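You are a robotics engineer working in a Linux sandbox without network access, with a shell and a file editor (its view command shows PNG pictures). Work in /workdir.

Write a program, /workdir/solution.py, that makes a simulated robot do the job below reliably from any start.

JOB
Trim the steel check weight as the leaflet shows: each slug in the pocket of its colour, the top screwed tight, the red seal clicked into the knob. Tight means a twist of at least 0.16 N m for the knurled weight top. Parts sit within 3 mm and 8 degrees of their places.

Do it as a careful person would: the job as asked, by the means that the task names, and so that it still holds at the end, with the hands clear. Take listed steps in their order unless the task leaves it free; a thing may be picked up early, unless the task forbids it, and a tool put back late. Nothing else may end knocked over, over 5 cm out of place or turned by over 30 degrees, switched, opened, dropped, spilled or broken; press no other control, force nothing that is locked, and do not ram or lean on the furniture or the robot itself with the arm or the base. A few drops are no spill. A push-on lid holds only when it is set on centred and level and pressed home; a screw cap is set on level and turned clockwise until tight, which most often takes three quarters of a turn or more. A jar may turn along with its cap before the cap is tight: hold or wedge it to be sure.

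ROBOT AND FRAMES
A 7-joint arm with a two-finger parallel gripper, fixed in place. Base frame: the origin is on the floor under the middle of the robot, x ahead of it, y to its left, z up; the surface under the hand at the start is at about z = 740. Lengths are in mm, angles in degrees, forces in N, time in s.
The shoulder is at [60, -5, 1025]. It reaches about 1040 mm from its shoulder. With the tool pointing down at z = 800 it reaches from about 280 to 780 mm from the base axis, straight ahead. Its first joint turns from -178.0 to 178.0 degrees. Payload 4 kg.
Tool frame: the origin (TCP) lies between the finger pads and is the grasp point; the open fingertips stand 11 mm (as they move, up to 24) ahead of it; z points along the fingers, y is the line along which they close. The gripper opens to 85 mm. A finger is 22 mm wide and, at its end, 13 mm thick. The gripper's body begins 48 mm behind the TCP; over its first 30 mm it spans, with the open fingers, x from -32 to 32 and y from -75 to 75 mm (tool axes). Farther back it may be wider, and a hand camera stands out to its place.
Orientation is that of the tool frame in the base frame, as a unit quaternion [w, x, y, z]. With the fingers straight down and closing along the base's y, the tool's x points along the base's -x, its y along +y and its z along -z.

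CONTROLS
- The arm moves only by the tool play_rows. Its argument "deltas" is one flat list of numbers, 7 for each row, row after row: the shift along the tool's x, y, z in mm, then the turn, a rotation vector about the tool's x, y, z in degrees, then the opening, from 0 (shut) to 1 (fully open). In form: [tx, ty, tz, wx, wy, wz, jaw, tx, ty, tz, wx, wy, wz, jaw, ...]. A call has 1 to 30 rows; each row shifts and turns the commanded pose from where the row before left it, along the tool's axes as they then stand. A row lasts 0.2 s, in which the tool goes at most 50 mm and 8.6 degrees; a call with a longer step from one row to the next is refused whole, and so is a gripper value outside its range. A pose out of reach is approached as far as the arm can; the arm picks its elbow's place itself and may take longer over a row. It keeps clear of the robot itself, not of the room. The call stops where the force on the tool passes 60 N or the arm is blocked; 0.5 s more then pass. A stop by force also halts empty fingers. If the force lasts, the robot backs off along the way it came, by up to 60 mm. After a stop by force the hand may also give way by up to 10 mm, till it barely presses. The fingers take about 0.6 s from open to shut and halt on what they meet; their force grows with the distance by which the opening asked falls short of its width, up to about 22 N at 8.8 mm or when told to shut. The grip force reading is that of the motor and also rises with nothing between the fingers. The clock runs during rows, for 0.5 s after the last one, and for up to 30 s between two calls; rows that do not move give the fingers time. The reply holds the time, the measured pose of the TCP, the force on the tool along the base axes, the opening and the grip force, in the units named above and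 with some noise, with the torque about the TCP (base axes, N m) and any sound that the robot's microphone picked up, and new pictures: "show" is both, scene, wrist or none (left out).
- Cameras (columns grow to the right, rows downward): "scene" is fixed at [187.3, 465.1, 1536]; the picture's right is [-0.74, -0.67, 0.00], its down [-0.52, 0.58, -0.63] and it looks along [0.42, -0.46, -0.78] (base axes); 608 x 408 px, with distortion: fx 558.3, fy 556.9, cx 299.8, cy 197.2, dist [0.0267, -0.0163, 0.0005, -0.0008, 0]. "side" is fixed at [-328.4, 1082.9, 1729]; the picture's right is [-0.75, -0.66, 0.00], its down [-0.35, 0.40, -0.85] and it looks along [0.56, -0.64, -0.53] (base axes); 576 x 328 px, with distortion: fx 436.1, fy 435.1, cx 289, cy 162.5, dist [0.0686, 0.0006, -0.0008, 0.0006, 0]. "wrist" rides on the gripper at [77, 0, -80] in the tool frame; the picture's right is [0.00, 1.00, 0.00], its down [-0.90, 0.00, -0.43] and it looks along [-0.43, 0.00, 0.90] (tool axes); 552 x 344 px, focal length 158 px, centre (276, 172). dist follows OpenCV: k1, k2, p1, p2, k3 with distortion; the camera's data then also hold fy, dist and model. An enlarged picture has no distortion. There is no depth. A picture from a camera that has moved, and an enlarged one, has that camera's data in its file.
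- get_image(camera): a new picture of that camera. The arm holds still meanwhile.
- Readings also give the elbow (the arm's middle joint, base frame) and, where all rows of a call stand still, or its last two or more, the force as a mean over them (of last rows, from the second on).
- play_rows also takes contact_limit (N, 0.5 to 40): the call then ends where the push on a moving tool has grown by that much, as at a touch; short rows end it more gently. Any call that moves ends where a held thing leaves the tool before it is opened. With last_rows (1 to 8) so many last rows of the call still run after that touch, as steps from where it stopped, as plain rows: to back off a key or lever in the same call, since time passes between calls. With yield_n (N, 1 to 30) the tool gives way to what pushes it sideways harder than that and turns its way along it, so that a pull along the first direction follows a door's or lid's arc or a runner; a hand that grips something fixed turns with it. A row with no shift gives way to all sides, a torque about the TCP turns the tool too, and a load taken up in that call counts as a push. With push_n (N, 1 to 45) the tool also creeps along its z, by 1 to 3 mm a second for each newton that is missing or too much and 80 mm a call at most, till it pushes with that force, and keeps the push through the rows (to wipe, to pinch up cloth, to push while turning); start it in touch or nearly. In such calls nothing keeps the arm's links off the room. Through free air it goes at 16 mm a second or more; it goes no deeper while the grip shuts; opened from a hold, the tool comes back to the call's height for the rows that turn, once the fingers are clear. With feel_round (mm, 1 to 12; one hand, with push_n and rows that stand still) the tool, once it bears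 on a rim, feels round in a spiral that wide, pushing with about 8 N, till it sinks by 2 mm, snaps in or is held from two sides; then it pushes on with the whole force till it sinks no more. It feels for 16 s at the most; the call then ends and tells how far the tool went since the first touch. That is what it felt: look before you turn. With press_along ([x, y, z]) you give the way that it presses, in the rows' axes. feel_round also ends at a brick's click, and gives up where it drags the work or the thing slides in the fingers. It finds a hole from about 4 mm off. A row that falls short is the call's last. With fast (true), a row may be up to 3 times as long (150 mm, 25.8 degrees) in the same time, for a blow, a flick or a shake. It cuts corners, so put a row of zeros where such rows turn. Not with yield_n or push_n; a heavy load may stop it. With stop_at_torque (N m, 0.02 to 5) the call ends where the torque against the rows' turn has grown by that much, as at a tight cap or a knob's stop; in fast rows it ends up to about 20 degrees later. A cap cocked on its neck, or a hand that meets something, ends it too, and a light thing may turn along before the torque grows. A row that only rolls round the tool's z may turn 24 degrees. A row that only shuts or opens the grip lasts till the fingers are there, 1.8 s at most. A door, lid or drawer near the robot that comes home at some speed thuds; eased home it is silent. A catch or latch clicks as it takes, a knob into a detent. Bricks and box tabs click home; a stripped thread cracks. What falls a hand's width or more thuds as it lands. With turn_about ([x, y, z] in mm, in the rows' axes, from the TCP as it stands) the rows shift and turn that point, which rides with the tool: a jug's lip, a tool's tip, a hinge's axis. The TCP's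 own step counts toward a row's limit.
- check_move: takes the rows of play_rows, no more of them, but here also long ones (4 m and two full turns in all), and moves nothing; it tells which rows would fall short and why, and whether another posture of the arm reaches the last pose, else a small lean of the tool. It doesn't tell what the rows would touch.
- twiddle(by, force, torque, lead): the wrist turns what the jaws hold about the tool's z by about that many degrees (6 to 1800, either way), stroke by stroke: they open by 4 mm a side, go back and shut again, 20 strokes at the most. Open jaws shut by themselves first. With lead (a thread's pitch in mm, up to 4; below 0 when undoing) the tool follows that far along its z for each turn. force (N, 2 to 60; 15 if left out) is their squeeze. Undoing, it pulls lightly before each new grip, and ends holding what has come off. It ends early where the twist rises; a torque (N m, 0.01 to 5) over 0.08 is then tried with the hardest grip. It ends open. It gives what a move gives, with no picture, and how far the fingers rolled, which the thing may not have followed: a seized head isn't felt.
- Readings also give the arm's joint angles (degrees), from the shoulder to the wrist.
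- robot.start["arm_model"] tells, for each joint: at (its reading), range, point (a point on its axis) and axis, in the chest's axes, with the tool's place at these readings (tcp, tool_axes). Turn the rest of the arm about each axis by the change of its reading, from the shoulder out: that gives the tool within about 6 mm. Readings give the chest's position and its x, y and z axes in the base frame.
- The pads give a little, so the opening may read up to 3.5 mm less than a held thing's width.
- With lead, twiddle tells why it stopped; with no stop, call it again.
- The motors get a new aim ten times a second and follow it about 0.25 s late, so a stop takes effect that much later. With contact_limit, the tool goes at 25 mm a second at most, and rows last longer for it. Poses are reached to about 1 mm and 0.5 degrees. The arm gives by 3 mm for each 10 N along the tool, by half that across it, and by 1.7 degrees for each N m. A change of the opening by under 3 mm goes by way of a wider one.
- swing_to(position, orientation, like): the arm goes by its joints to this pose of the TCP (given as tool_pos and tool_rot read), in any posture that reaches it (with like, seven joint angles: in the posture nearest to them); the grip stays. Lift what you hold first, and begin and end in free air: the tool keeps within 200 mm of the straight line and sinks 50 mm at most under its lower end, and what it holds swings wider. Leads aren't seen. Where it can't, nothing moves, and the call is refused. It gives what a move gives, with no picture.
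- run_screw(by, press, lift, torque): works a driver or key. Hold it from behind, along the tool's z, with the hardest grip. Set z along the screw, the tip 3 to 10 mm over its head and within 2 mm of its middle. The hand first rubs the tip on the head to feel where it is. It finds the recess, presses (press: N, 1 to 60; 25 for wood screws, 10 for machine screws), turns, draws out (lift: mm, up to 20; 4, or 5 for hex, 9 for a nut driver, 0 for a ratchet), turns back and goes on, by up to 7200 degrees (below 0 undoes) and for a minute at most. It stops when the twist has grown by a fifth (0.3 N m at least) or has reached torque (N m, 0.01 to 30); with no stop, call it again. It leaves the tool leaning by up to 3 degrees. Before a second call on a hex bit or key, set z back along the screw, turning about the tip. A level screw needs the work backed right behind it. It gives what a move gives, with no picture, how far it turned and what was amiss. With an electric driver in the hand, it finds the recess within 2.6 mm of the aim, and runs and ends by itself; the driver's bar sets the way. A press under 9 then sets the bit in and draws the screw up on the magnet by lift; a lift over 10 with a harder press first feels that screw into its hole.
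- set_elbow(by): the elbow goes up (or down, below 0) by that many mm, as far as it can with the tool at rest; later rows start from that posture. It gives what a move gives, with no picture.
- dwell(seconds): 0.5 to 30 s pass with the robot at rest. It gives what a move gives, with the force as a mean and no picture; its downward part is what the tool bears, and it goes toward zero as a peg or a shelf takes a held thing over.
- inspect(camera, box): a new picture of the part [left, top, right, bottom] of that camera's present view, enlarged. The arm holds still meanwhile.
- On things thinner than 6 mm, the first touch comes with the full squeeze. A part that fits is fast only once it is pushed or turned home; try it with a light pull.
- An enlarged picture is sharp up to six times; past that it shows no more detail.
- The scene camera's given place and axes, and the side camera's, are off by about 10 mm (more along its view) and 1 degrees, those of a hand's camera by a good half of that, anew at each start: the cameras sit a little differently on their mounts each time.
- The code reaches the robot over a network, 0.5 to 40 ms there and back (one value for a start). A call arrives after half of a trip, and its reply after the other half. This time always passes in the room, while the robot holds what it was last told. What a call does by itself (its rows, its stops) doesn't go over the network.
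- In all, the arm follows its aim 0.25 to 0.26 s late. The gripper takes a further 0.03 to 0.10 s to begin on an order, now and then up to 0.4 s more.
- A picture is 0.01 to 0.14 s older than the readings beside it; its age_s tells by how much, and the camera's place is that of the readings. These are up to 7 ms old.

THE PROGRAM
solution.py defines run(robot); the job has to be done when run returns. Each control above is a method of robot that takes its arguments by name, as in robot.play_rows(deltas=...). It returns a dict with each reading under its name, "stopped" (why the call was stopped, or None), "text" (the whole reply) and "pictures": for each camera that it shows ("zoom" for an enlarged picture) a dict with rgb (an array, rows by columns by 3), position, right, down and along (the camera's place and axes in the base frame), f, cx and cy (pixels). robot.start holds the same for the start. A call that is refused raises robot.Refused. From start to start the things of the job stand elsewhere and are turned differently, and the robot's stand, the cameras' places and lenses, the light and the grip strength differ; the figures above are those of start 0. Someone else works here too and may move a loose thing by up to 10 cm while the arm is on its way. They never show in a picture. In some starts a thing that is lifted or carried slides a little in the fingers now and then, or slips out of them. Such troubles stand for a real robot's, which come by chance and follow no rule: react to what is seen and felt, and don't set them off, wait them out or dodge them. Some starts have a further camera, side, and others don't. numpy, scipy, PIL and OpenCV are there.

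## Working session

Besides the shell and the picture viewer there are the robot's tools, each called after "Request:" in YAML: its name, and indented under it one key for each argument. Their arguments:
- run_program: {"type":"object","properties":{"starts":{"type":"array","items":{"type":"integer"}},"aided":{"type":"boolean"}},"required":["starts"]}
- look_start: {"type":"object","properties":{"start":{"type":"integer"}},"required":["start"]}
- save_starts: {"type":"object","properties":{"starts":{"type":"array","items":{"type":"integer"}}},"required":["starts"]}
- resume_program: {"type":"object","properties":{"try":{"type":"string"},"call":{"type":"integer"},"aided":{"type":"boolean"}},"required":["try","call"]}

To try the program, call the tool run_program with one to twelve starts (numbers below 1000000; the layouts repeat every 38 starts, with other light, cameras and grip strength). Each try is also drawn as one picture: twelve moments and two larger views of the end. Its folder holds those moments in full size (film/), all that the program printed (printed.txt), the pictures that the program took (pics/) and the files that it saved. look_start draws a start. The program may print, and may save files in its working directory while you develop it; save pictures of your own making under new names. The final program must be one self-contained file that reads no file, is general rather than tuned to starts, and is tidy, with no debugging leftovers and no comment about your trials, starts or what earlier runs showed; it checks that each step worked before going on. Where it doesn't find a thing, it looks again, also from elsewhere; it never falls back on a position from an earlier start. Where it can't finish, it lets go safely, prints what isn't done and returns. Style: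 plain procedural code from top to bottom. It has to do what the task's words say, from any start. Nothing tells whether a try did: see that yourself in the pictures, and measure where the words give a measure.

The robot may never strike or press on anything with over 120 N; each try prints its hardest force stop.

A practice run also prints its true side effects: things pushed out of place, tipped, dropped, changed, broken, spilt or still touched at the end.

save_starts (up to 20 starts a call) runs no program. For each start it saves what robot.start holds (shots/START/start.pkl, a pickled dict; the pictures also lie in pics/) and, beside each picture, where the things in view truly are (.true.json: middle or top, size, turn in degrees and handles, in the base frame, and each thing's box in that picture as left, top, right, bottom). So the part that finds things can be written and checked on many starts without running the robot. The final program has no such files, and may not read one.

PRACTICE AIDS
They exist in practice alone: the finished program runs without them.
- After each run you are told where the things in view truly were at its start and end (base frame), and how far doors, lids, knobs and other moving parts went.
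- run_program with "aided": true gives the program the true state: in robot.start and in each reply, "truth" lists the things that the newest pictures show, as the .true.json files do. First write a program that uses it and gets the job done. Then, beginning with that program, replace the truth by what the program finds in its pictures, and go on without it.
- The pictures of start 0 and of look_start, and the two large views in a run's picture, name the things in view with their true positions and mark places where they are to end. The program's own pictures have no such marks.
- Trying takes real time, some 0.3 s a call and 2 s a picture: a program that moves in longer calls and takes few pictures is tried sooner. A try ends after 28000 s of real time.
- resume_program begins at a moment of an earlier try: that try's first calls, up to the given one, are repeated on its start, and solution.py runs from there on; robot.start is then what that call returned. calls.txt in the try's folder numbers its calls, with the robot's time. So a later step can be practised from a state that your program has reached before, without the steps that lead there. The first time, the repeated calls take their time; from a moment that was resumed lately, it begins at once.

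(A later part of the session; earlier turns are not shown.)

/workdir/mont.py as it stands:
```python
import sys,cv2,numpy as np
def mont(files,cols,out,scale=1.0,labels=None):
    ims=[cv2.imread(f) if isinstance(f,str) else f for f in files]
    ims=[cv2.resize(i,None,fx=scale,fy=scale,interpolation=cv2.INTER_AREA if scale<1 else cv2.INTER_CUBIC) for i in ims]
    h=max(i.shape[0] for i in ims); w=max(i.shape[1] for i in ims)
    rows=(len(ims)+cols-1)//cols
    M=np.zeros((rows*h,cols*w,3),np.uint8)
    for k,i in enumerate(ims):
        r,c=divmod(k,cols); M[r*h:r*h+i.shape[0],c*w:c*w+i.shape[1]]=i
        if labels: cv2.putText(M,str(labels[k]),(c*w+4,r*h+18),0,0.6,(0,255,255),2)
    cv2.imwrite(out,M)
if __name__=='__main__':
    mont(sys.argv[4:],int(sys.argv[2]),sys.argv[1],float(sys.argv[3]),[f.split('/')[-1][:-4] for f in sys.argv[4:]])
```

View /workdir/v/sc0.png

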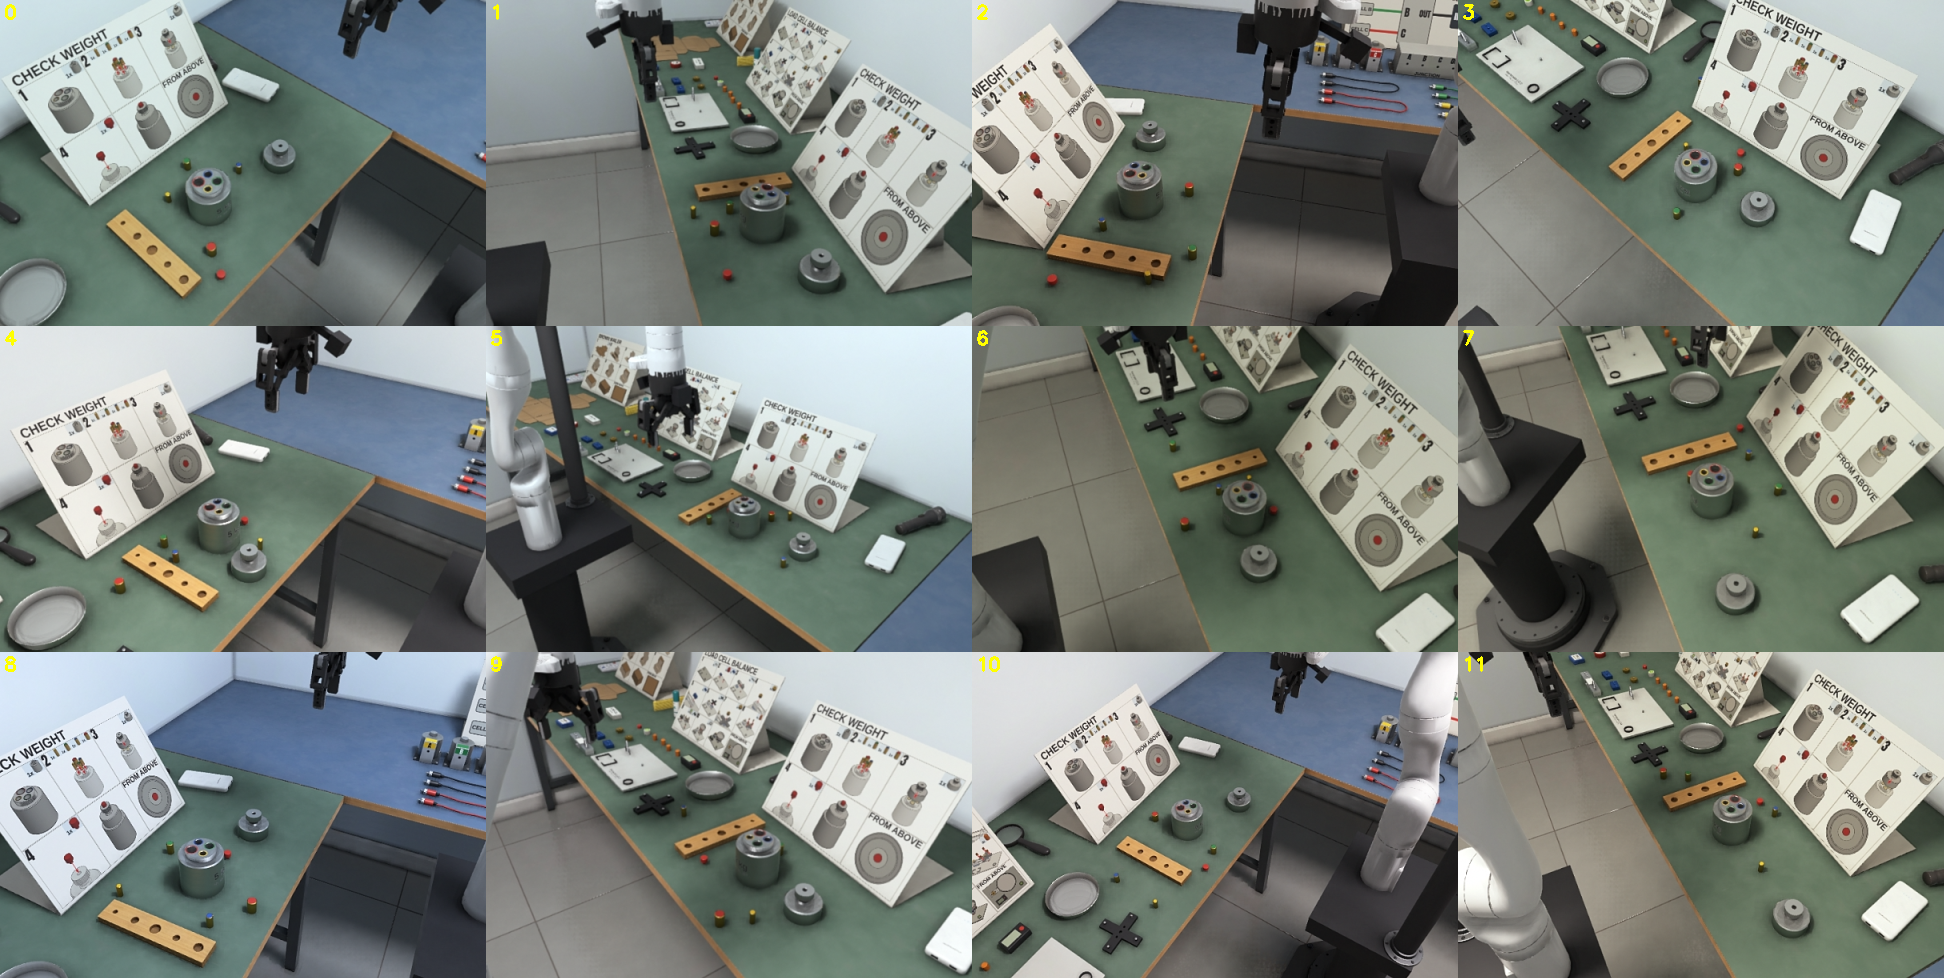

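View /workdir/v/sc2.png

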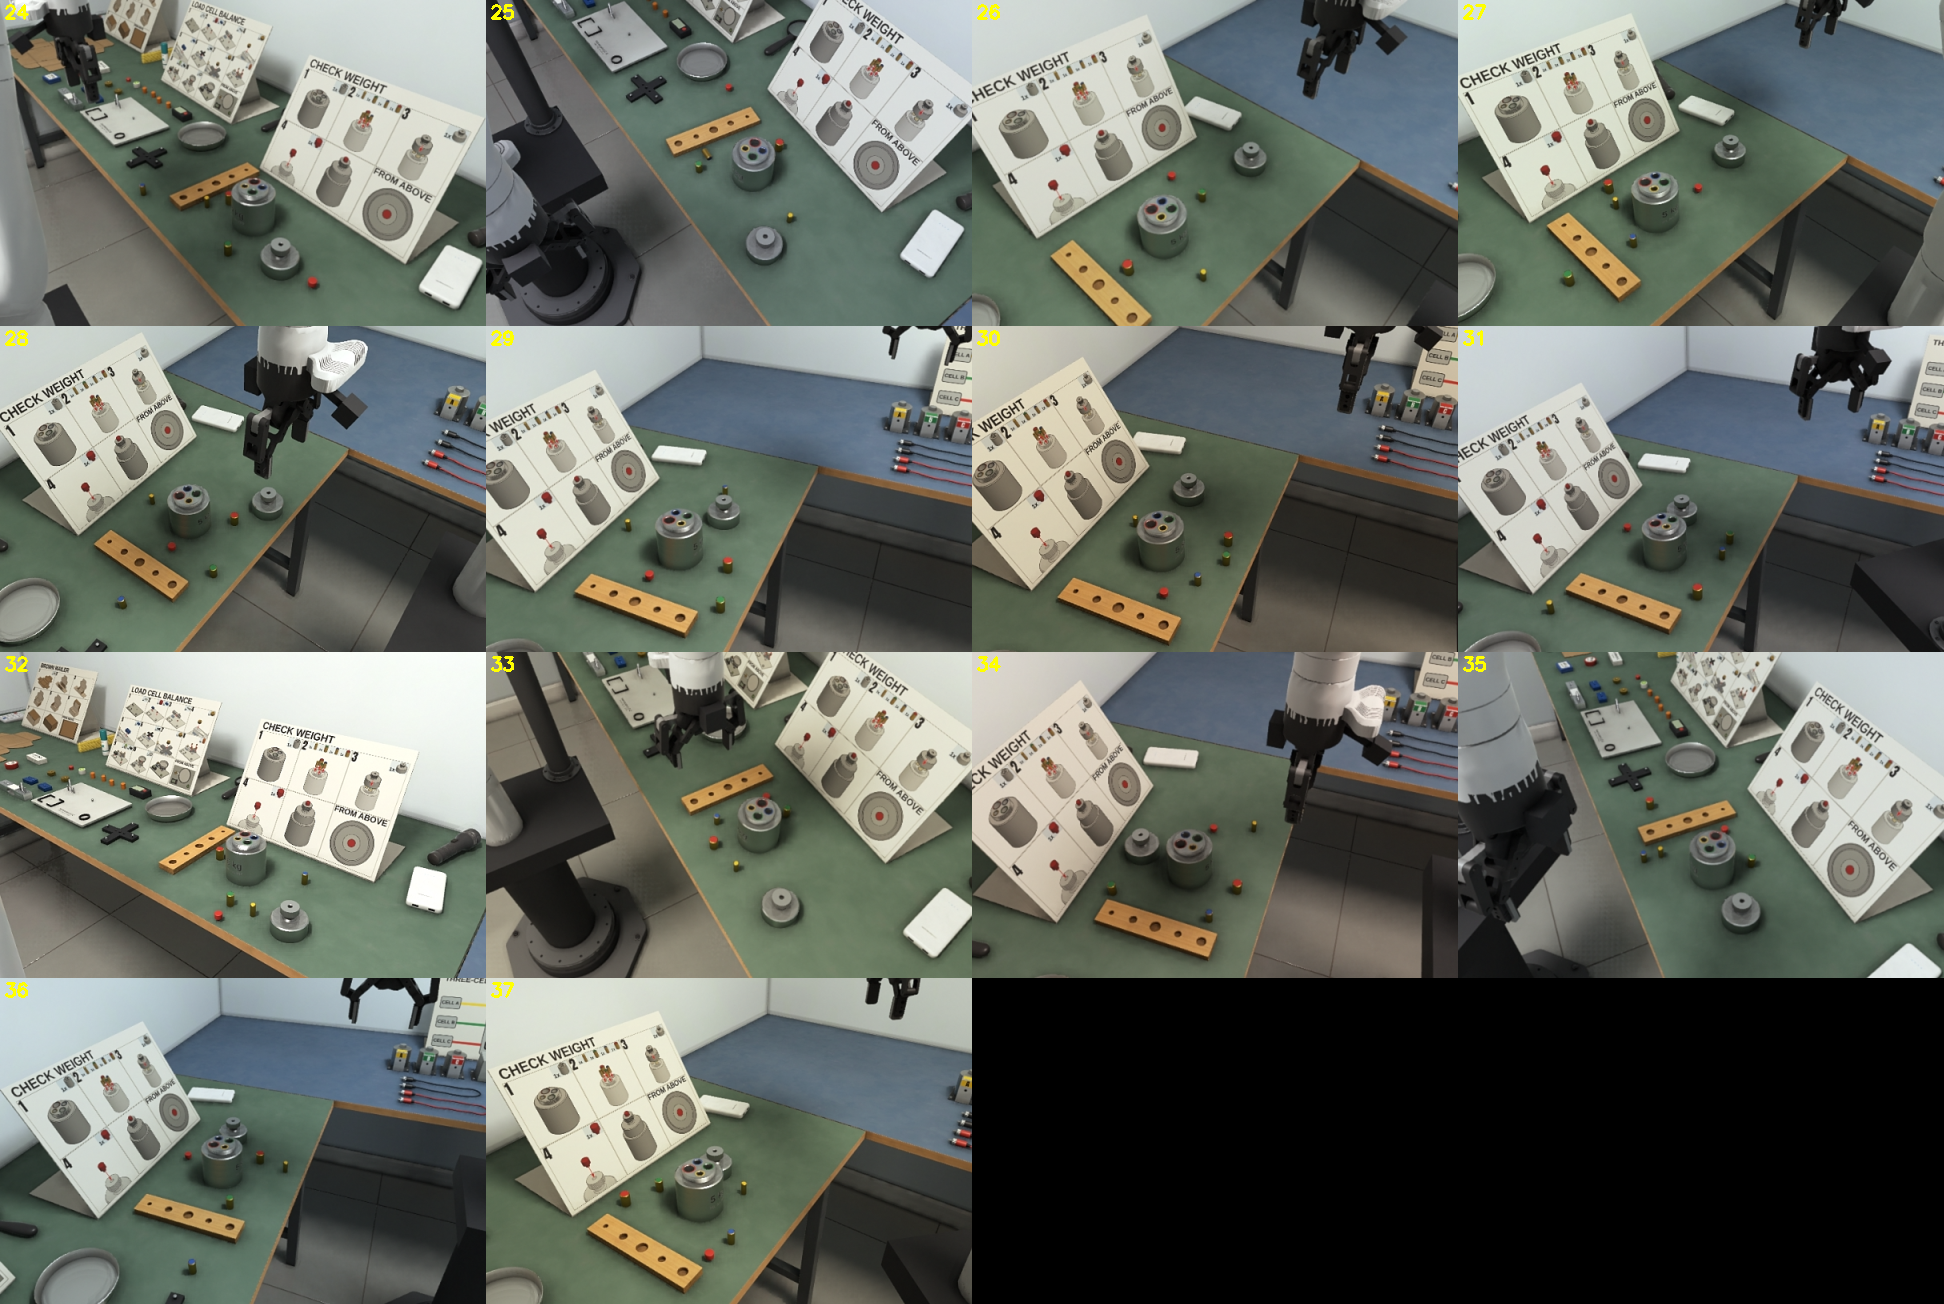

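```bash
cd /workdir; mkdir -p dev; cat > dev/base.py <<'E'
import numpy as np, cv2, pickle
from scipy.spatial.transform import Rotation as Rot
S={}
def note(r):
    S['r']=r
    w,x,y,z=r['tool_rot']
    S['p']=np.array(r['tool_pos'],float); S['R']=Rot.from_quat([x,y,z,w]).as_matrix()
    return r
def down(yaw,lean=0.0):
    c,s=np.cos(np.radians(yaw)),np.sin(np.radians(yaw))
    R=np.array([[c,s,0],[s,-c,0],[0,0,-1.0]])
    return R@Rot.from_euler('y',lean,degrees=True).as_matrix()
def rows_to(p,R,jaw,step=40.0,turn=8.0,p0=None,R0=None):
    p0=S['p'] if p0 is None else p0; R0=S['R'] if R0 is None else R0
    w=Rot.from_matrix(R0.T@R).as_rotvec(degrees=True)
    n=int(max(1,np.ceil(np.linalg.norm(p-p0)/step),np.ceil(np.linalg.norm(w)/turn)))
    out=[]
    for k in range(n):
        Rk=R0@Rot.from_rotvec(w*k/n,degrees=True).as_matrix()
        out.append([*(Rk.T@(p-p0)/n),*(w/n),jaw])
    return out
def play(robot,rows,**kw):
    for k in range(0,len(rows),30):
        r=note(robot.play_rows(deltas=[float(v) for row in rows[k:k+30] for v in row],**kw))
        if r['stopped']: break
    return r
def move(robot,p,R,jaw,step=40.0,turn=8.0,**kw):
    p=np.array(p,float)
    r=play(robot,rows_to(p,R,jaw,step,turn),**kw)
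    print('move',np.round(p,1),'err',np.round(S['p']-p,2),np.round(Rot.from_matrix(S['R']@R.T).as_rotvec(degrees=True),2),r['stopped'],r['joint angles'],'F',r['wrist_force'],'w',r['grip_width'])
    return r
def swing(robot,p,R,**kw):
    x,y,z,w=Rot.from_matrix(R).as_quat()
    r=note(robot.swing_to(position=[float(v) for v in p],orientation=[float(w),float(x),float(y),float(z)],**kw))
    print('swing',np.round(p,1),'err',np.round(S['p']-p,2),r['stopped'],r['joint angles'])
    return r
def project(c,P):
    d=np.asarray(P,float)-c['position']
    z=d@c['along']
    return np.stack([c['cx']+c['f']*(d@c['right'])/z,c['cy']+c.get('fy',c['f'])*(d@c['down'])/z],-1)
def wrist_cam():
    R,p=S['R'],S['p']
    return dict(position=p+R@[77,0,-80],right=R@[0,1,0],down=R@[-0.9033,0,-0.429],along=R@[-0.429,0,0.9033],f=157.7,cx=276.,cy=172.)
LOG=[]
def zoom(robot,P,half,tag='',cam=None,name='wrist'):
    c=cam or wrist_cam()
    u,v=project(c,P); h=half*c['f']/((np.array(P)-c['position'])@c['along'])
    box=[int(u-h),int(v-h),int(u+h),int(v+h)]
    r=robot.inspect(camera=name,box=box)
    z=r['pictures']['zoom']
    print('zoom',tag,box,z['rgb'].shape,{k:v for k,v in z.items() if k!='rgb'})
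    LOG.append((tag,box,{k:v for k,v in r.items()},S['r']['tool_pos'],S['r']['tool_rot']))
    return z
def truth(r,name):
    for t in r.get('truth',[]) if isinstance(r.get('truth'),list) else r['truth']['things']:
        if name in t['name']: return t
E
cat > dev/e1.py <<'E'
def run(robot):
    note(robot.start)
    print(robot.start['truth'])
    T={n:np.array(truth(robot.start,n)['centre']) for n in ['red tipped','blue','green','yellow','top','seal','body']}
    r=robot.inspect(camera='scene',box=[0,0,290,260]); print(r['text']); print(r.keys())
    b=T['body']; top=b+[0,0,48]
    swing(robot,top+[0,0,120],down(90))
    for yaw in (90,0,-90):
        R=down(yaw)
        move(robot,top+[0,0,60]-R[:,0]*20,R,1.0,show='wrist')
        zoom(robot,top,50,f'body{yaw}')
    for n in ['top','blue','seal','red tipped']:
        R=down(-90)
        move(robot,[*S['p'][:2],920],R,1.0)
        move(robot,[*T[n][:2],920],R,1.0)
        move(robot,[*(T[n]+R[:,0]*20)[:2],860],R,1.0)
        zoom(robot,T[n],50 if n=='top' else 25,n)
    # leaflet
    move(robot,[*S['p'][:2],1000],R,1.0)
    swing(robot,np.array([620,140,980]),down(170,-30))
    r=robot.get_image(camera='wrist')
    pickle.dump(LOG,open('log.pkl','wb'))
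E
cat dev/base.py dev/e1.py > solution.py
```

```text
(no output)
```

Request:
run_program:
  starts: [0]
  aided: true

```text
start 0: the program ran to its end; ended at 45 s after 27 calls; force stops 0; side effects: none; picture: runs/003_start0/film.png
truly, at the start (base frame, mm): red tipped slug middle [510.0, 212.0, 754.0], turned 158.0 degrees; blue tipped slug middle [606.0, 30.0, 754.0], turned 55.0 degrees; green tipped slug middle [699.0, 99.0, 754.0], turned -95.0 degrees; yellow tipped slug middle [663.0, 187.0, 754.0], turned 7.0 degrees; knurled weight top middle [559.0, -54.0, 768.0], turned -49.0 degrees; red seal middle [461.0, 236.0, 748.0], turned 119.0 degrees; check weight body middle [585.0, 140.0, 788.0], turned -90.0 degrees
truly, at the end (base frame, mm): red tipped slug middle [510.0, 212.0, 754.0], turned 158.0 degrees; blue tipped slug middle [606.0, 30.0, 754.0], turned 55.0 degrees; green tipped slug middle [699.0, 99.0, 754.0], turned -95.0 degrees; yellow tipped slug middle [663.0, 187.0, 754.0], turned 7.0 degrees; knurled weight top middle [559.0, -54.0, 768.0], turned -49.0 degrees; red seal middle [461.0, 236.0, 748.0], turned 119.0 degrees; check weight body middle [585.0, 140.0, 788.0], turned -90.0 degrees; slug holder middle [595.0, 290.0, 747.0], turned -90.0 degrees; check weight leaflet middle [870.0, 97.0, 873.0], turned -91.0 degrees; round pan middle [690.0, 495.0, 753.0], turned 0.0 degrees; power bank middle [775.0, -200.0, 748.0], turned -78.0 degrees; pan carrier middle [525.0, 505.0, 748.0], turned -85.0 degrees
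,  0.0076,  0.0026]), 'down': array([0.008 , 0.9052, 0.4249]), 'along': array([ 9.000e-04,  4.249e-01, -9.052e-01]), 'f': 678.0, 'cx': 280.3, 'cy': 129.0, 'age_s': 0.039}
move [558.5 -72.8 920. ] err [0.  0.2 0.1] [0.   0.   0.16] None [0.5, 32.9, 14.3, 86.1, -8.7, 62.2, -74.2] F [-0.6, -0.7, 0.6] w 85.1
move [606.  30. 920.] err [ 0.  -2.6 -1.9] [-0.16  0.16  0.08] None [10.6, 38.4, 14.0, 76.1, -9.3, 66.8, -85.8] F [1.0, -0.2, 0.8] w 85.1
move [606.  10. 860.] err [-1.1  3.5  1.3] [ 0.08 -0.24  0.08] None [8.8, 41.8, 13.3, 81.3, -10.6, 58.0, -83.1] F [0.2, -0.3, 0.6] w 85.1
zoom blue [256, 156, 294, 193] (344, 552, 3) {'position': array([604.7, -63. , 940.5]), 'right': array([-1.    , -0.0011, -0.0011]), 'down': array([-0.0015,  0.9027,  0.4302]), 'along': array([ 5.000e-04,  4.302e-01, -9.027e-01]), 'f': 1465.9, 'cx': 285.3, 'cy': 148.8, 'age_s': 0.048}
move [604.9  13.5 920. ] err [-1.7  0.3 -0.3] [-0.    0.16  0.08] None [9.4, 37.8, 14.3, 76.9, -9.5, 66.5, -84.0] F [0.4, -0.1, -0.1] w 85.1
move [461. 236. 920.] err [1.3 0.3 1.3] [-0.08 -0.08 -0.  ] None [38.2, 28.2, 11.7, 93.9, -6.3, 58.5, -114.6] F [-0.4, -0.8, -0.1] w 85.1
move [461. 216. 860.] err [ 0.8 -0.7 -1.8] [ 0.08  0.08 -0.  ] None [35.3, 32.3, 10.9, 100.7, -8.1, 47.8, -110.6] F [-0.2, 0.4, 0.5] w 85.1
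zoom seal [258, 158, 294, 195] (344, 552, 3) {'position': array([461.6, 138.7, 938. ]), 'right': array([-1.    ,  0.0019,  0.0028]), 'down': array([0.003 , 0.9024, 0.431 ]), 'along': array([-0.0018,  0.431 , -0.9024]), 'f': 1465.9, 'cx': 276.0, 'cy': 130.2, 'age_s': 0.02}
move [461.8 215.3 920. ] err [-1.8  0.7  2.8] [ 0.08 -0.08 -0.  ] None [36.6, 26.6, 12.2, 96.2, -6.5, 57.7, -112.1] F [0.0, 0.4, -0.3] w 85.1
move [510. 212. 920.] err [-1.2  0.1 -1.4] [ 0.08  0.24 -0.  ] None [32.9, 32.1, 12.4, 87.6, -7.6, 61.3, -108.7] F [0.5, 1.3, -0.7] w 85.1
move [510. 192. 860.] err [2.4 0.8 1. ] [-0.08 -0.24 -0.  ] None [30.7, 35.8, 12.0, 93.3, -8.7, 51.8, -105.6] F [0.4, 0.1, -0.7] w 85.1
zoom red tipped [259, 158, 296, 195] (344, 552, 3) {'position': array([511.9, 117. , 941.1]), 'right': array([-1.    ,  0.0012, -0.0018]), 'down': array([4.000e-04, 9.046e-01, 4.263e-01]), 'along': array([ 0.0021,  0.4263, -0.9046]), 'f': 1465.9, 'cx': 262.1, 'cy': 130.2, 'age_s': 0.03}
move [ 512.4  192.8 1000. ] err [ 0.7 -1.5 -0.1] [ 0.    0.   -0.16] None [31.5, 27.0, 13.9, 80.2, -6.6, 73.6, -107.2] F [-0.7, -0.1, -0.3] w 85.1
swing [620 140 980] err [0.  0.1 0. ] None [-3.4, 29.3, -38.4, 95.8, 52.5, 47.1, 109.7]
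```

```bash
cd /workdir/runs/003_start0; ls . pics; head -c 4500 printed.txt; cat calls.txt | head -30; cd /workdir; python3 mont.py v/a.png 3 1.0 runs/003_start0/pics/*zoom*.png
```

```text
.:
calls.txt
film
film.png
log.pkl
pics
printed.txt
solution.py

pics:
000_scene.json
000_scene.png
000_side.json
000_side.png
000_wrist.json
000_wrist.png
001_zoom.json
001_zoom.png
004_wrist.json
004_wrist.png
005_zoom.json
005_zoom.png
006_wrist.json
006_wrist.png
007_zoom.json
007_zoom.png
008_wrist.json
008_wrist.png
010_zoom.json
010_zoom.png
014_zoom.json
014_zoom.png
019_zoom.json
019_zoom.png
023_zoom.json
023_zoom.png
028_zoom.json
028_zoom.png
032_wrist.json
032_wrist.png
[{'name': 'red tipped slug', 'centre': [510.0, 212.0, 754.0], 'size': [19.0, 19.0, 28.0], 'yaw': 158.0, 'tilt': 0, 'foot_top_z': [740.0, 768.0]}, {'name': 'blue tipped slug', 'centre': [606.0, 30.0, 754.0], 'size': [13.0, 13.0, 28.0], 'yaw': 55.0, 'tilt': 0, 'foot_top_z': [740.0, 768.0]}, {'name': 'green tipped slug', 'centre': [699.0, 99.0, 754.0], 'size': [16.0, 16.0, 28.0], 'yaw': -95.0, 'tilt': 0, 'foot_top_z': [740.0, 768.0]}, {'name': 'yellow tipped slug', 'centre': [663.0, 187.0, 754.0], 'size': [11.0, 11.0, 28.0], 'yaw': 7.0, 'tilt': 0, 'foot_top_z': [740.0, 768.0]}, {'name': 'knurled weight top', 'centre': [559.0, -54.0, 768.0], 'size': [72.0, 72.0, 56.0], 'yaw': -49.0, 'tilt': 0, 'foot_top_z': [740.0, 796.0]}, {'name': 'red seal', 'centre': [461.0, 236.0, 748.0], 'size': [16.0, 16.0, 17.0], 'yaw': 119.0, 'tilt': 0, 'foot_top_z': [740.0, 757.0]}, {'name': 'check weight body', 'centre': [585.0, 140.0, 788.0], 'size': [90.0, 90.0, 96.0], 'yaw': -90.0, 'tilt': 0, 'foot_top_z': [740.0, 836.0]}]
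1.57 times; it has an f, cx and cy of its own
dict_keys(['stopped', 'text', '1.57 times; it has an f, cx and cy of its own', 'truth', 'pictures'])
swing [585. 140. 956.] err [-0.2  0.   0.5] None [-3.8, 40.6, -35.9, 71.9, 23.3, 74.7, 58.2]
move [585. 120. 896.] err [-1.5  1.6  1.2] [ 0.16 -0.    0.16] None [-6.0, 43.1, -34.6, 79.1, 25.1, 65.4, 58.5] F [-0.7, -0.4, 0.0] w 85.1
zoom body90 [226, 112, 329, 215] (344, 552, 3) {'position': array([583.1, 198.7, 977.3]), 'right': array([ 1.0e+00,  2.9e-03, -8.0e-04]), 'down': array([ 0.003 , -0.9032,  0.4293]), 'along': array([ 5.000e-04, -4.293e-01, -9.032e-01]), 'f': 526.6, 'cx': 271.0, 'cy': 200.4, 'age_s': 0.05}
move [565. 140. 896.] err [ 1.4 -2.1 -1.7] [-0.11 -0.23  0.11] None [8.7, 37.5, -10.9, 83.0, 7.8, 60.1, -21.2] F [0.0, 0.1, -0.3] w 85.1
zoom body0 [221, 112, 326, 217] (344, 552, 3) {'position': array([642.9, 138.7, 973.9]), 'right': array([-8.0e-04, -1.0e+00,  3.1e-03]), 'down': array([-0.903 ,  0.002 ,  0.4296]), 'along': array([-0.4296, -0.0024, -0.903 ]), 'f': 516.6, 'cx': 284.2, 'cy': 196.6, 'age_s': 0.019}
move [585. 160. 896.] err [ 1.6  0.3 -0.5] [ 0.    0.   -0.16] None [24.0, 40.1, 13.0, 77.3, -9.3, 63.6, -99.9] F [1.5, -0.8, -0.4] w 85.1
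zoom body-90 [225, 110, 330, 215] (344, 552, 3) {'position': array([586.5,  83.7, 975.1]), 'right': array([-1.    ,  0.0025,  0.0025]), 'down': array([0.0034, 0.9032, 0.4292]), 'along': array([-0.0012,  0.4292, -0.9032]), 'f': 516.6, 'cx': 271.1, 'cy': 203.1, 'age_s': 0.031}
move [586.6 160.3 920. ] err [-2.3  0.2 -0.4] [0.   0.   0.16] None [24.2, 38.4, 13.2, 75.8, -8.9, 66.8, -100.2] F [-0.3, -0.1, -0.1] w 85.1
move [559. -54. 920.] err [ 3.5 -2.3 -1.2] [0.16 0.   0.08] None [2.4, 33.3, 14.7, 85.7, -9.3, 62.3, -75.5] F [0.5, 0.1, -0.1] w 85.1
move [559. -74. 860.] err [-0.5  1.2 -0.3] [-0.24  0.08 -0.4 ] None [0.1, 37.4, 13.4, 90.6, -9.8, 53.2, -73.8] F [0.4, 1.1, 0.3] w 85.1
zoom top [235, 142, 315, 222] (344, 552, 3) {'position': array([ 558.1, -148.4,  939.8]), 'right': array([-1.    ,  0.0076,  0.0026]), 'down': array([0.008 , 0.9052, 0.4249]), 'along': array([ 9.000e-04,  4.249e-01, -9.052e-01]), 'f': 678.0, 'cx': 280.3, 'cy': 129.0, 'age_s': 0.039}
move [558.5 -72.8 920. ] err [0.  0.2 0.1] [0.   0.   0.16] None [0.5, 32.9, 14.3, 86.1, -8.7, 62.2, -74.2] F [-0.6, -0.7, 0.6] w 85.1
move [606.  30. 920.] err [ 0.  -2.6 -1.9] [-0.16  0.16  0.08] None [10.6, 38.4, 14.0, 76.1, -9.3, 66.8, -85.8] F [1.0, -0.2, 0.8] w 85.1
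move [606.  10. 860.] err [-1.1  3.5  1.3] [ 0.08 -0.24  0.08] None [8.8, 41.8, 13.3, 81.3, -10.6, 58.0, -83.1] F [0.2, -0.3, 0.6] w 85.1
zoom blue [256, 156, 294, 193] (344, 552, 3) {'position': array([604.7, -63. , 940.5]), 'right': array([-1.    , -0.0011, -0.0011]), 'down': array([-0.0015,  0.9027,  0.4302]), 'along': array([ 5.000e-04,  4.302e-01, -9.027e-01]), 'f': 1465.9, 'cx': 285.3, 'cy': 148.8, 'age_s': 0.048}
move [604.9  13.5 920. ] err [-1.7  0.3 -0.3] [-0.    0.16  0.08] None [9.4, 37.8, 14.3, 76.9, -9.5, 66.5, -84.0] F [0.4, -0.1, -0.1] w 85.1
move [461. 236. 920.] err [1.3 0.3 1.3] [-0.08 -0.08 -0.  ] None [38.2, 28.2, 11.7, 93.9, -6.3, 58.5, -114.6] F [-0.4, -0.8, -0.1] w 85.1
move [461. 216. 860.] err [ 0.8 -0.7 -1.8] [ 0.08  0.08 -0.  ] None [35.3, 32.3, 10.9, 100.7, -8.1, 47.8, -110.6] F [-0.2, 0.4, 0.5] w 85.1
zoom seal [258, 158, 294, 195] (344, 552, 3) {'position': array([461.6, 138.7, 938. ]), 'right': array([-1.    ,  0.0019,  0.0028]), 'down': array([0.003 , 0.9024, 0.431 ]), 1 0.1 s inspect
2 11.8 s swing_to
3 12.7 s play_rows
4 12.8 s inspect
5 15.8 s play_rows
6 15.8 s inspect
7 18.8 s play_rows
8 18.8 s inspect
9 19.5 s play_rows
10 21.2 s play_rows
11 22.2 s play_rows
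12 22.2 s inspect
13 23.1 s play_rows
14 24.2 s play_rows
15 25.1 s play_rows
16 25.2 s inspect
17 26.1 s play_rows
18 28.0 s play_rows
19 28.9 s play_rows
20 28.9 s inspect
21 29.9 s play_rows
22 30.8 s play_rows
23 31.9 s play_rows
24 31.9 s inspect
25 33.3 s play_rows
26 44.9 s swing_to
27 44.9 s get_image
```

View /workdir/v/a.png

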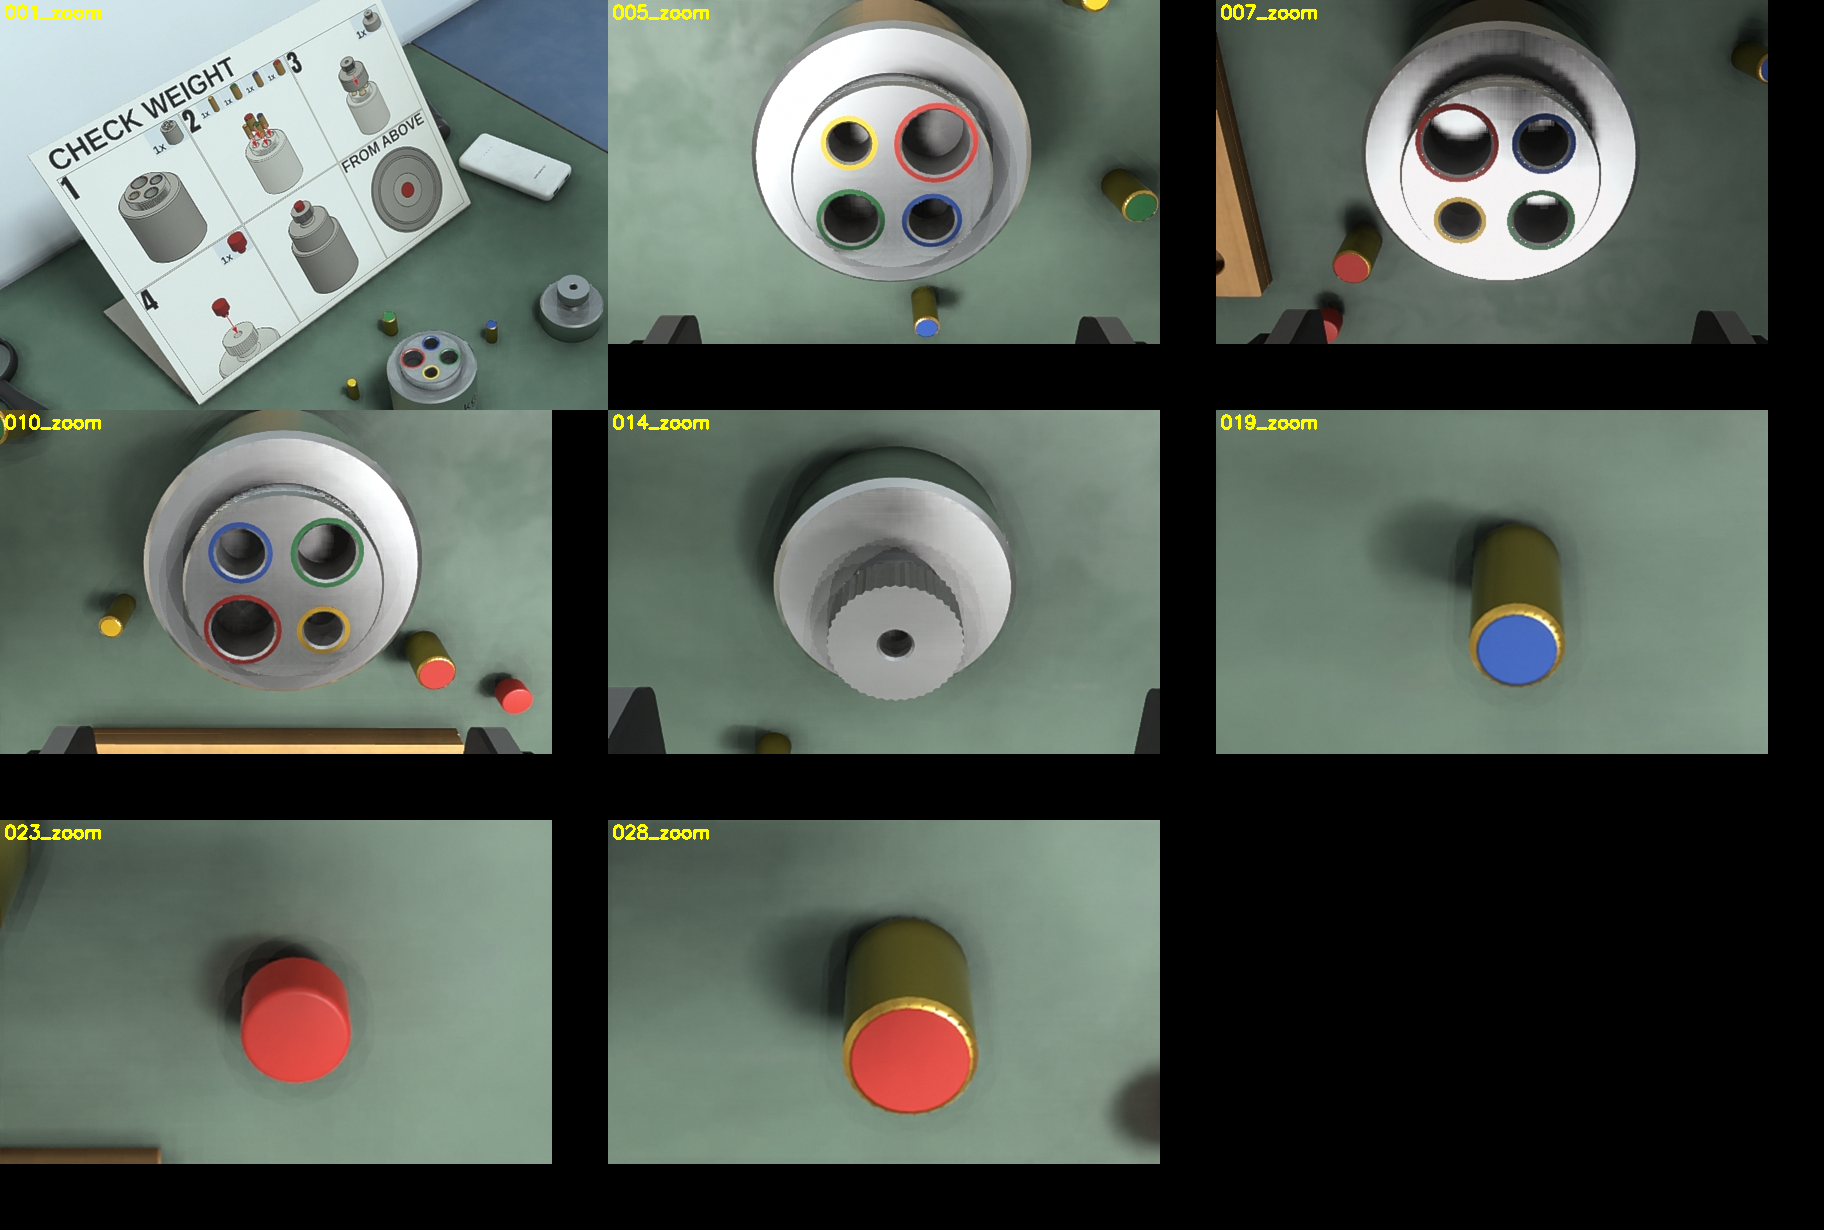

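```bash
cd /workdir; cat > dev/base2.py <<'E'
def err(): return np.round(S['p']-S['cp'],2),np.round(Rot.from_matrix(S['R']@S['cR'].T).as_rotvec(degrees=True),2)
def sync(): S['cp'],S['cR']=S['p'].copy(),S['R'].copy()
def mv(robot,p,R,jaw,step=40.0,turn=8.0,hold=0,**kw):
    p=np.array(p,float)
    r=play(robot,rows_to(p,R,jaw,step,turn,S['cp'],S['cR'])+[[0,0,0,0,0,0,jaw]]*hold,**kw)
    S['cp'],S['cR']=p,R
    print('mv',np.round(p,1),'err',*err(),r['stopped'],'t',r['clock'],'F',r['wrist_force'],'M',r['moment'],'w',r['grip_width'],r['grip_force'])
    if r['stopped']: print(r['text']); sync()
    return r
def sw(robot,p,R,**kw):
    r=swing(robot,p,R,**kw); S['cp'],S['cR']=np.array(p,float),R
    return r
def zoom(robot,P,half,tag='',cam=None,name='wrist'):
    c=cam or wrist_cam()
    u,v=project(c,P); h=half*c['f']/((np.array(P)-c['position'])@c['along'])
    box=[int(u-h),int(v-h),int(u+h),int(v+h)]
    r=robot.inspect(camera=name,box=box)
    z=r['pictures']['zoom']
    LOG.append((tag,box,z,S['r']['tool_pos'],S['r']['tool_rot']))
    return z
E
cat > dev/e2.py <<'E'
def run(robot):
    note(robot.start); sync()
    T={n:np.array(truth(robot.start,n)['centre']) for n in ['red tipped','blue','green','yellow','top','seal','body']}
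    robot.inspect(camera='scene',box=[75,135,175,245])
    b=T['body']; top=b+[0,0,48]
    sw(robot,top+[0,0,120],down(90))
    R=down(90)
    for d,st in (([0,0,-60],40),([30,0,0],40),([0,30,0],10),([0,-30,0],3),([2,0,0],3),([0,0,-1],3),([0.5,0,0],3),([0,0.3,0],3),([-100,0,50],40)):
        mv(robot,S['cp']+d,R,1.0,step=st)
        for k in range(3):
            note(robot.dwell(seconds=0.5)); print('    ',*err())
    for jaw in (0.75,0.5,0.35,0.25,0.15,0.0):
        r=mv(robot,S['cp'],R,jaw,hold=3,show='wrist')
        zoom(robot,S['p']+[0,0,-10],30,f'jaw{jaw}')
    # side views: camera on the robot's side looking outwards and level
    mv(robot,S['cp']+[0,0,50],R,1.0)
    Rs=down(-150,-50)
    print(Rs)
    for n,d,h in (('seal',90,16),('red tipped',90,20),('body',110,70),('top',90,50)):
        P=T[n]+[0,0,20 if n=='body' else 0]
        p=P-Rs[:,2]*d+[0,0,0]
        if n=='seal': sw(robot,p+[0,0,150],Rs)
        mv(robot,[*S['cp'][:2],960],Rs,1.0);mv(robot,[*p[:2],960],Rs,1.0)
        mv(robot,p,Rs,1.0,hold=2)
        zoom(robot,P,h,n)
    mv(robot,[*S['cp'][:2],960],Rs,1.0)
    pickle.dump(LOG,open('log.pkl','wb'))
E
cat dev/base.py dev/base2.py dev/e2.py > solution.py; python3 - <<'E'
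import sys; sys.path.insert(0,'/workdir/dev')
from base import *
R=down(-150,-50); print(R, R@[77,0,-80], R@[-0.429,0,0.9033])
R=down(30,-50); print(R, R@[77,0,-80], R@[-0.429,0,0.9033])
E
```

```text
[[-0.5566704  -0.5         0.66341395]
 [-0.3213938   0.8660254   0.38302222]
 [-0.76604444  0.         -0.64278761]] [-95.93673659 -55.3891007   -7.56241335] [ 0.83807342  0.48386192 -0.25199698]
[[ 0.5566704   0.5        -0.66341395]
 [ 0.3213938  -0.8660254  -0.38302222]
 [-0.76604444  0.         -0.64278761]] [95.93673659 55.3891007  -7.56241335] [-0.83807342 -0.48386192 -0.25199698]
```

```bash
cd /workdir; python3 - <<'E'
s=open('dev/e2.py').read()
i=s.index("    Rs=down(-150,-50)")
s=s[:i]+'''    for n,d,h,yw in (('seal',70,16,90),('red tipped',70,20,90),('body',110,70,90),('top',90,50,-90)):
        Rs=down(yw,-50)
        P=T[n]+[0,0,20 if n=='body' else 0]
        p=P-Rs[:,2]*d+[0,0,0]
        mv(robot,[*S['cp'][:2],960],S['cR'],1.0)
        if n in('seal','top'): sw(robot,np.array([*p[:2],960]),Rs)
        mv(robot,[*p[:2],960],Rs,1.0)
        mv(robot,p,Rs,1.0,hold=2)
        zoom(robot,P,h,n)
    mv(robot,[*S['cp'][:2],960],Rs,1.0)
    pickle.dump(LOG,open('log.pkl','wb'))
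'''
open('dev/e2.py','w').write(s)
E
cat dev/base.py dev/base2.py dev/e2.py > solution.py
```

```text
(no output)
```

Request:
run_program:
  starts: [0]
  aided: true

```text
start 0: the program ran to its end; ended at 86 s after 70 calls; force stops 0; side effects: none; picture: runs/004_start0/film.png
truly, at the start (base frame, mm): red tipped slug middle [510.0, 212.0, 754.0], turned 158.0 degrees; blue tipped slug middle [606.0, 30.0, 754.0], turned 55.0 degrees; green tipped slug middle [699.0, 99.0, 754.0], turned -95.0 degrees; yellow tipped slug middle [663.0, 187.0, 754.0], turned 7.0 degrees; knurled weight top middle [559.0, -54.0, 768.0], turned -49.0 degrees; red seal middle [461.0, 236.0, 748.0], turned 119.0 degrees; check weight body middle [585.0, 140.0, 788.0], turned -90.0 degrees
truly, at the end (base frame, mm): red tipped slug middle [510.0, 212.0, 754.0], turned 158.0 degrees; blue tipped slug middle [606.0, 30.0, 754.0], turned 55.0 degrees; green tipped slug middle [699.0, 99.0, 754.0], turned -95.0 degrees; yellow tipped slug middle [663.0, 187.0, 754.0], turned 7.0 degrees; knurled weight top middle [559.0, -54.0, 768.0], turned -49.0 degrees; red seal middle [461.0, 236.0, 748.0], turned 119.0 degrees; power bank middle [775.0, -200.0, 748.0], turned -78.0 degrees; check weight body middle [585.0, 140.0, 788.0], turned -90.0 degrees; check weight leaflet middle [870.0, 97.0, 873.0], turned -91.0 degrees
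08  0.08 -0.16] None t 53.3 F [-0.8, 0.6, -0.6] M [0.0, 0.0, -0.02] w 30.0 0.1
mv [517.5 140.3 945. ] err [-1.2  1.1 -3.6] [ 0.08  0.08 -0.16] None t 54.9 F [0.2, 0.4, -0.3] M [-0.01, 0.0, -0.01] w 21.5 0.0
mv [517.5 140.3 945. ] err [-1.2  1.1 -3.6] [ 0.08  0.08 -0.16] None t 56.5 F [-0.7, 0.0, 0.3] M [0.01, 0.0, 0.03] w 13.0 0.1
mv [517.5 140.3 945. ] err [-1.2  1.1 -3.6] [ 0.08  0.08 -0.16] None t 58.0 F [0.1, 1.1, 0.2] M [-0.01, 0.03, -0.01] w 0.0 16.8
mv [517.5 140.3 995. ] err [ 1.   0.8 -0.3] [ 0.08 -0.24  0.  ] None t 59.0 F [0.2, -0.6, -0.7] M [0.0, -0.01, 0.02] w 85.2 0.0
mv [517.5 140.3 960. ] err [ 1.   0.3 -0.9] [-0.   -0.16  0.  ] None t 59.7 F [-0.5, -0.6, 0.5] M [-0.02, -0.04, 0.0] w 85.2 0.1
swing [461.  289.6 960. ] err [ 0.1  -0.02 -0.5 ] None [64.0, 60.6, 33.9, 47.9, 9.2, 109.7, 53.7]
mv [461.  289.6 960. ] err [ 0.2  -0.12 -0.1 ] [ 0.35  0.08 -0.22] None t 64.3 F [-0.3, -0.2, 0.1] M [-0.04, -0.03, 0.02] w 85.2 0.0
mv [461.  289.6 793. ] err [ 0.8  -1.92  0.7 ] [ 0.31  0.11 -0.14] None t 66.2 F [-0.4, -0.5, -0.4] M [-0.01, 0.0, 0.0] w 85.2 0.1
mv [461.  289.6 960. ] err [-0.2  -0.92  1.9 ] [ 0.09 -0.04  0.11] None t 67.8 F [-0.7, 0.4, -0.5] M [-0.02, -0.03, -0.01] w 85.2 0.1
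mv [510.  265.6 960. ] err [-1.3  -0.52 -0.7 ] [-0.12  0.04 -0.11] None t 68.7 F [0.0, -0.3, 0.1] M [-0.03, 0.01, 0.04] w 85.2 0.0
mv [510.  265.6 799. ] err [-1.7  -0.82 -1.5 ] [-0.12 -0.04  0.11] None t 70.6 F [-0.4, -0.6, 0.3] M [-0.03, -0.02, -0.03] w 85.2 0.1
mv [510.  265.6 960. ] err [-2.4   0.88 -0.8 ] [ 0.09 -0.04  0.11] None t 72.2 F [-0.3, -0.3, -0.6] M [-0.03, -0.04, -0.01] w 85.2 0.0
mv [585.  224.3 960. ] err [-3.    1.64  0.4 ] [-0.01  0.15 -0.07] None t 73.3 F [0.5, 0.0, -0.5] M [-0.03, 0.01, -0.03] w 85.2 0.1
mv [585.  224.3 878.7] err [0.4  0.34 0.59] [-0.12 -0.04  0.11] None t 74.8 F [0.0, 0.2, -0.2] M [0.0, 0.0, -0.01] w 85.2 0.1
mv [585.  224.3 960. ] err [0.8  1.54 0.3 ] [ 0.06 -0.07  0.03] None t 75.9 F [1.3, -0.6, 0.2] M [-0.04, -0.02, 0.03] w 85.2 0.1
swing [ 559.  -122.9  960. ] err [ 0.   -0.46 -0.3 ] None [-40.1, 51.9, -9.1, 62.6, -33.4, 95.9, -51.8]
mv [ 559.  -122.9  960. ] err [ 0.2  -0.16 -0.1 ] [ 0.12 -0.04 -0.11] None t 83.3 F [0.0, 0.6, -0.4] M [-0.03, 0.0, 0.0] w 85.2 0.0
mv [ 559.  -122.9  825.9] err [ 1.4   1.54 -1.05] [ 0.12 -0.04 -0.11] None t 85.0 F [-0.7, 0.7, 0.4] M [0.0, 0.04, 0.0] w 85.2 0.1
mv [ 559.  -122.9  960. ] err [ 1.1  -2.06  0.  ] [-0.13 -0.   -0.  ] None t 86.4 F [-1.0, 0.3, -0.4] M [0.0, 0.03, 0.0] w 85.2 0.0
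```

```bash
cd /workdir/runs/004_start0; head -42 printed.txt | cut -c1-100; cd /workdir; python3 mont.py v/a.png 4 0.8 runs/004_start0/pics/*zoom*.png
```

```text
swing [585. 140. 956.] err [ 0.4  0.2 -0.4] None [-3.6, 40.6, -35.7, 71.9, 23.2, 74.6, 58.4]
mv [585. 140. 896.] err [-2.2  2.   1.8] [0.   0.16 0.  ] None t 12.9 F [0.0, 0.1, 0.0] M [-0.02, -0
     [-2.2  1.6  1.8] [ 0.    0.16 -0.16]
     [-2.2  1.7  1.8] [ 0.    0.16 -0.16]
     [-2.2  1.6  1.8] [ 0.    0.16 -0.16]
mv [615. 140. 896.] err [-1.7  0.6  3. ] [ 0.    0.16 -0.16] None t 16.6 F [0.1, 0.9, 0.2] M [-0.04,
     [-1.9  0.2  3.1] [ 0.    0.   -0.16]
     [-1.9  0.2  3.1] [ 0.    0.16 -0.16]
     [-1.9  0.2  3.1] [ 0.    0.16 -0.16]
mv [615. 170. 896.] err [ 0.4 -1.7  2.2] [-0.08  0.08 -0.16] None t 20.8 F [0.9, 0.4, 0.2] M [-0.01,
     [ 0.5 -1.6  2.5] [ 0.    0.16 -0.16]
     [ 0.5 -1.6  2.5] [ 0.    0.16 -0.16]
     [ 0.5 -1.6  2.5] [ 0.    0.16 -0.16]
mv [615. 140. 896.] err [ 0.2 -0.8 -0.3] [ 0.    0.   -0.16] None t 26.4 F [-0.3, 0.8, 0.1] M [0.02,
     [ 0.  -0.4 -0.5] [ 0.    0.16 -0.16]
     [ 0.1 -0.4 -0.5] [ 0.    0.16 -0.16]
     [ 0.1 -0.4 -0.5] [ 0.    0.16 -0.16]
mv [617. 140. 896.] err [-0.6  0.6  0.2] [ 0.    0.   -0.16] None t 30.1 F [0.3, -0.3, 0.5] M [-0.01
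     [-0.6  0.5  0. ] [ 0.    0.16 -0.16]
     [-0.6  0.5  0.1] [ 0.    0.16 -0.16]
     [-0.6  0.5  0.1] [ 0.    0.16 -0.16]
mv [617. 140. 895.] err [ 0.   0.  -0.2] [ 0.    0.16 -0.16] None t 33.9 F [-0.3, -0.1, -0.1] M [0.0
     [-0.2  0.5 -0.1] [ 0.    0.   -0.16]
     [-0.2  0.4 -0.1] [ 0.    0.16 -0.16]
     [-0.2  0.4 -0.1] [ 0.    0.16 -0.16]
mv [617.5 140.  895. ] err [ 0.  -0.5 -0.1] [ 0.    0.16 -0.16] None t 37.6 F [0.6, -0.4, -0.5] M [0
     [ 0.  -0.3 -0.2] [ 0.    0.16 -0.16]
     [ 0.  -0.3 -0.1] [ 0.    0.16 -0.16]
     [ 0.  -0.3 -0.1] [ 0.    0.16 -0.16]
mv [617.5 140.3 895. ] err [ 0.6  0.  -1.3] [ 0.    0.16 -0.16] None t 41.4 F [-0.6, 0.0, -0.4] M [-
     [ 0.6 -0.1 -1.1] [ 0.    0.   -0.16]
     [ 0.6 -0.2 -1.1] [ 0.    0.16 -0.16]
     [ 0.6 -0.1 -1.1] [ 0.    0.16 -0.16]
mv [517.5 140.3 945. ] err [-1.6  0.7 -3.4] [-0.08 -0.08 -0.08] None t 45.7 F [0.0, 0.0, -0.6] M [0.
     [-1.2  1.1 -3.7] [ 0.08  0.08 -0.16]
     [-1.2  1.1 -3.6] [ 0.08  0.08 -0.16]
     [-1.2  1.1 -3.6] [ 0.08  0.08 -0.16]
mv [517.5 140.3 945. ] err [-1.2  1.1 -3.6] [ 0.08  0.08 -0.16] None t 50.2 F [0.1, 0.7, -0.3] M [-0
mv [517.5 140.3 945. ] err [-1.2  1.1 -3.6] [ 0.08  0.08 -0.16] None t 51.8 F [0.7, 0.1, -0.6] M [-0
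mv [517.5 140.3 945. ] err [-1.2  1.1 -3.6] [ 0.08  0.08 -0.16] None t 53.3 F [-0.8, 0.6, -0.6] M [0
mv [517.5 140.3 945. ] err [-1.2  1.1 -3.6] [ 0.08  0.08 -0.16] None t 54.9 F [0.2, 0.4, -0.3] M [-0
mv [517.5 140.3 945. ] err [-1.2  1.1 -3.6] [ 0.08  0.08 -0.16] None t 56.5 F [-0.7, 0.0, 0.3] M [0.
```

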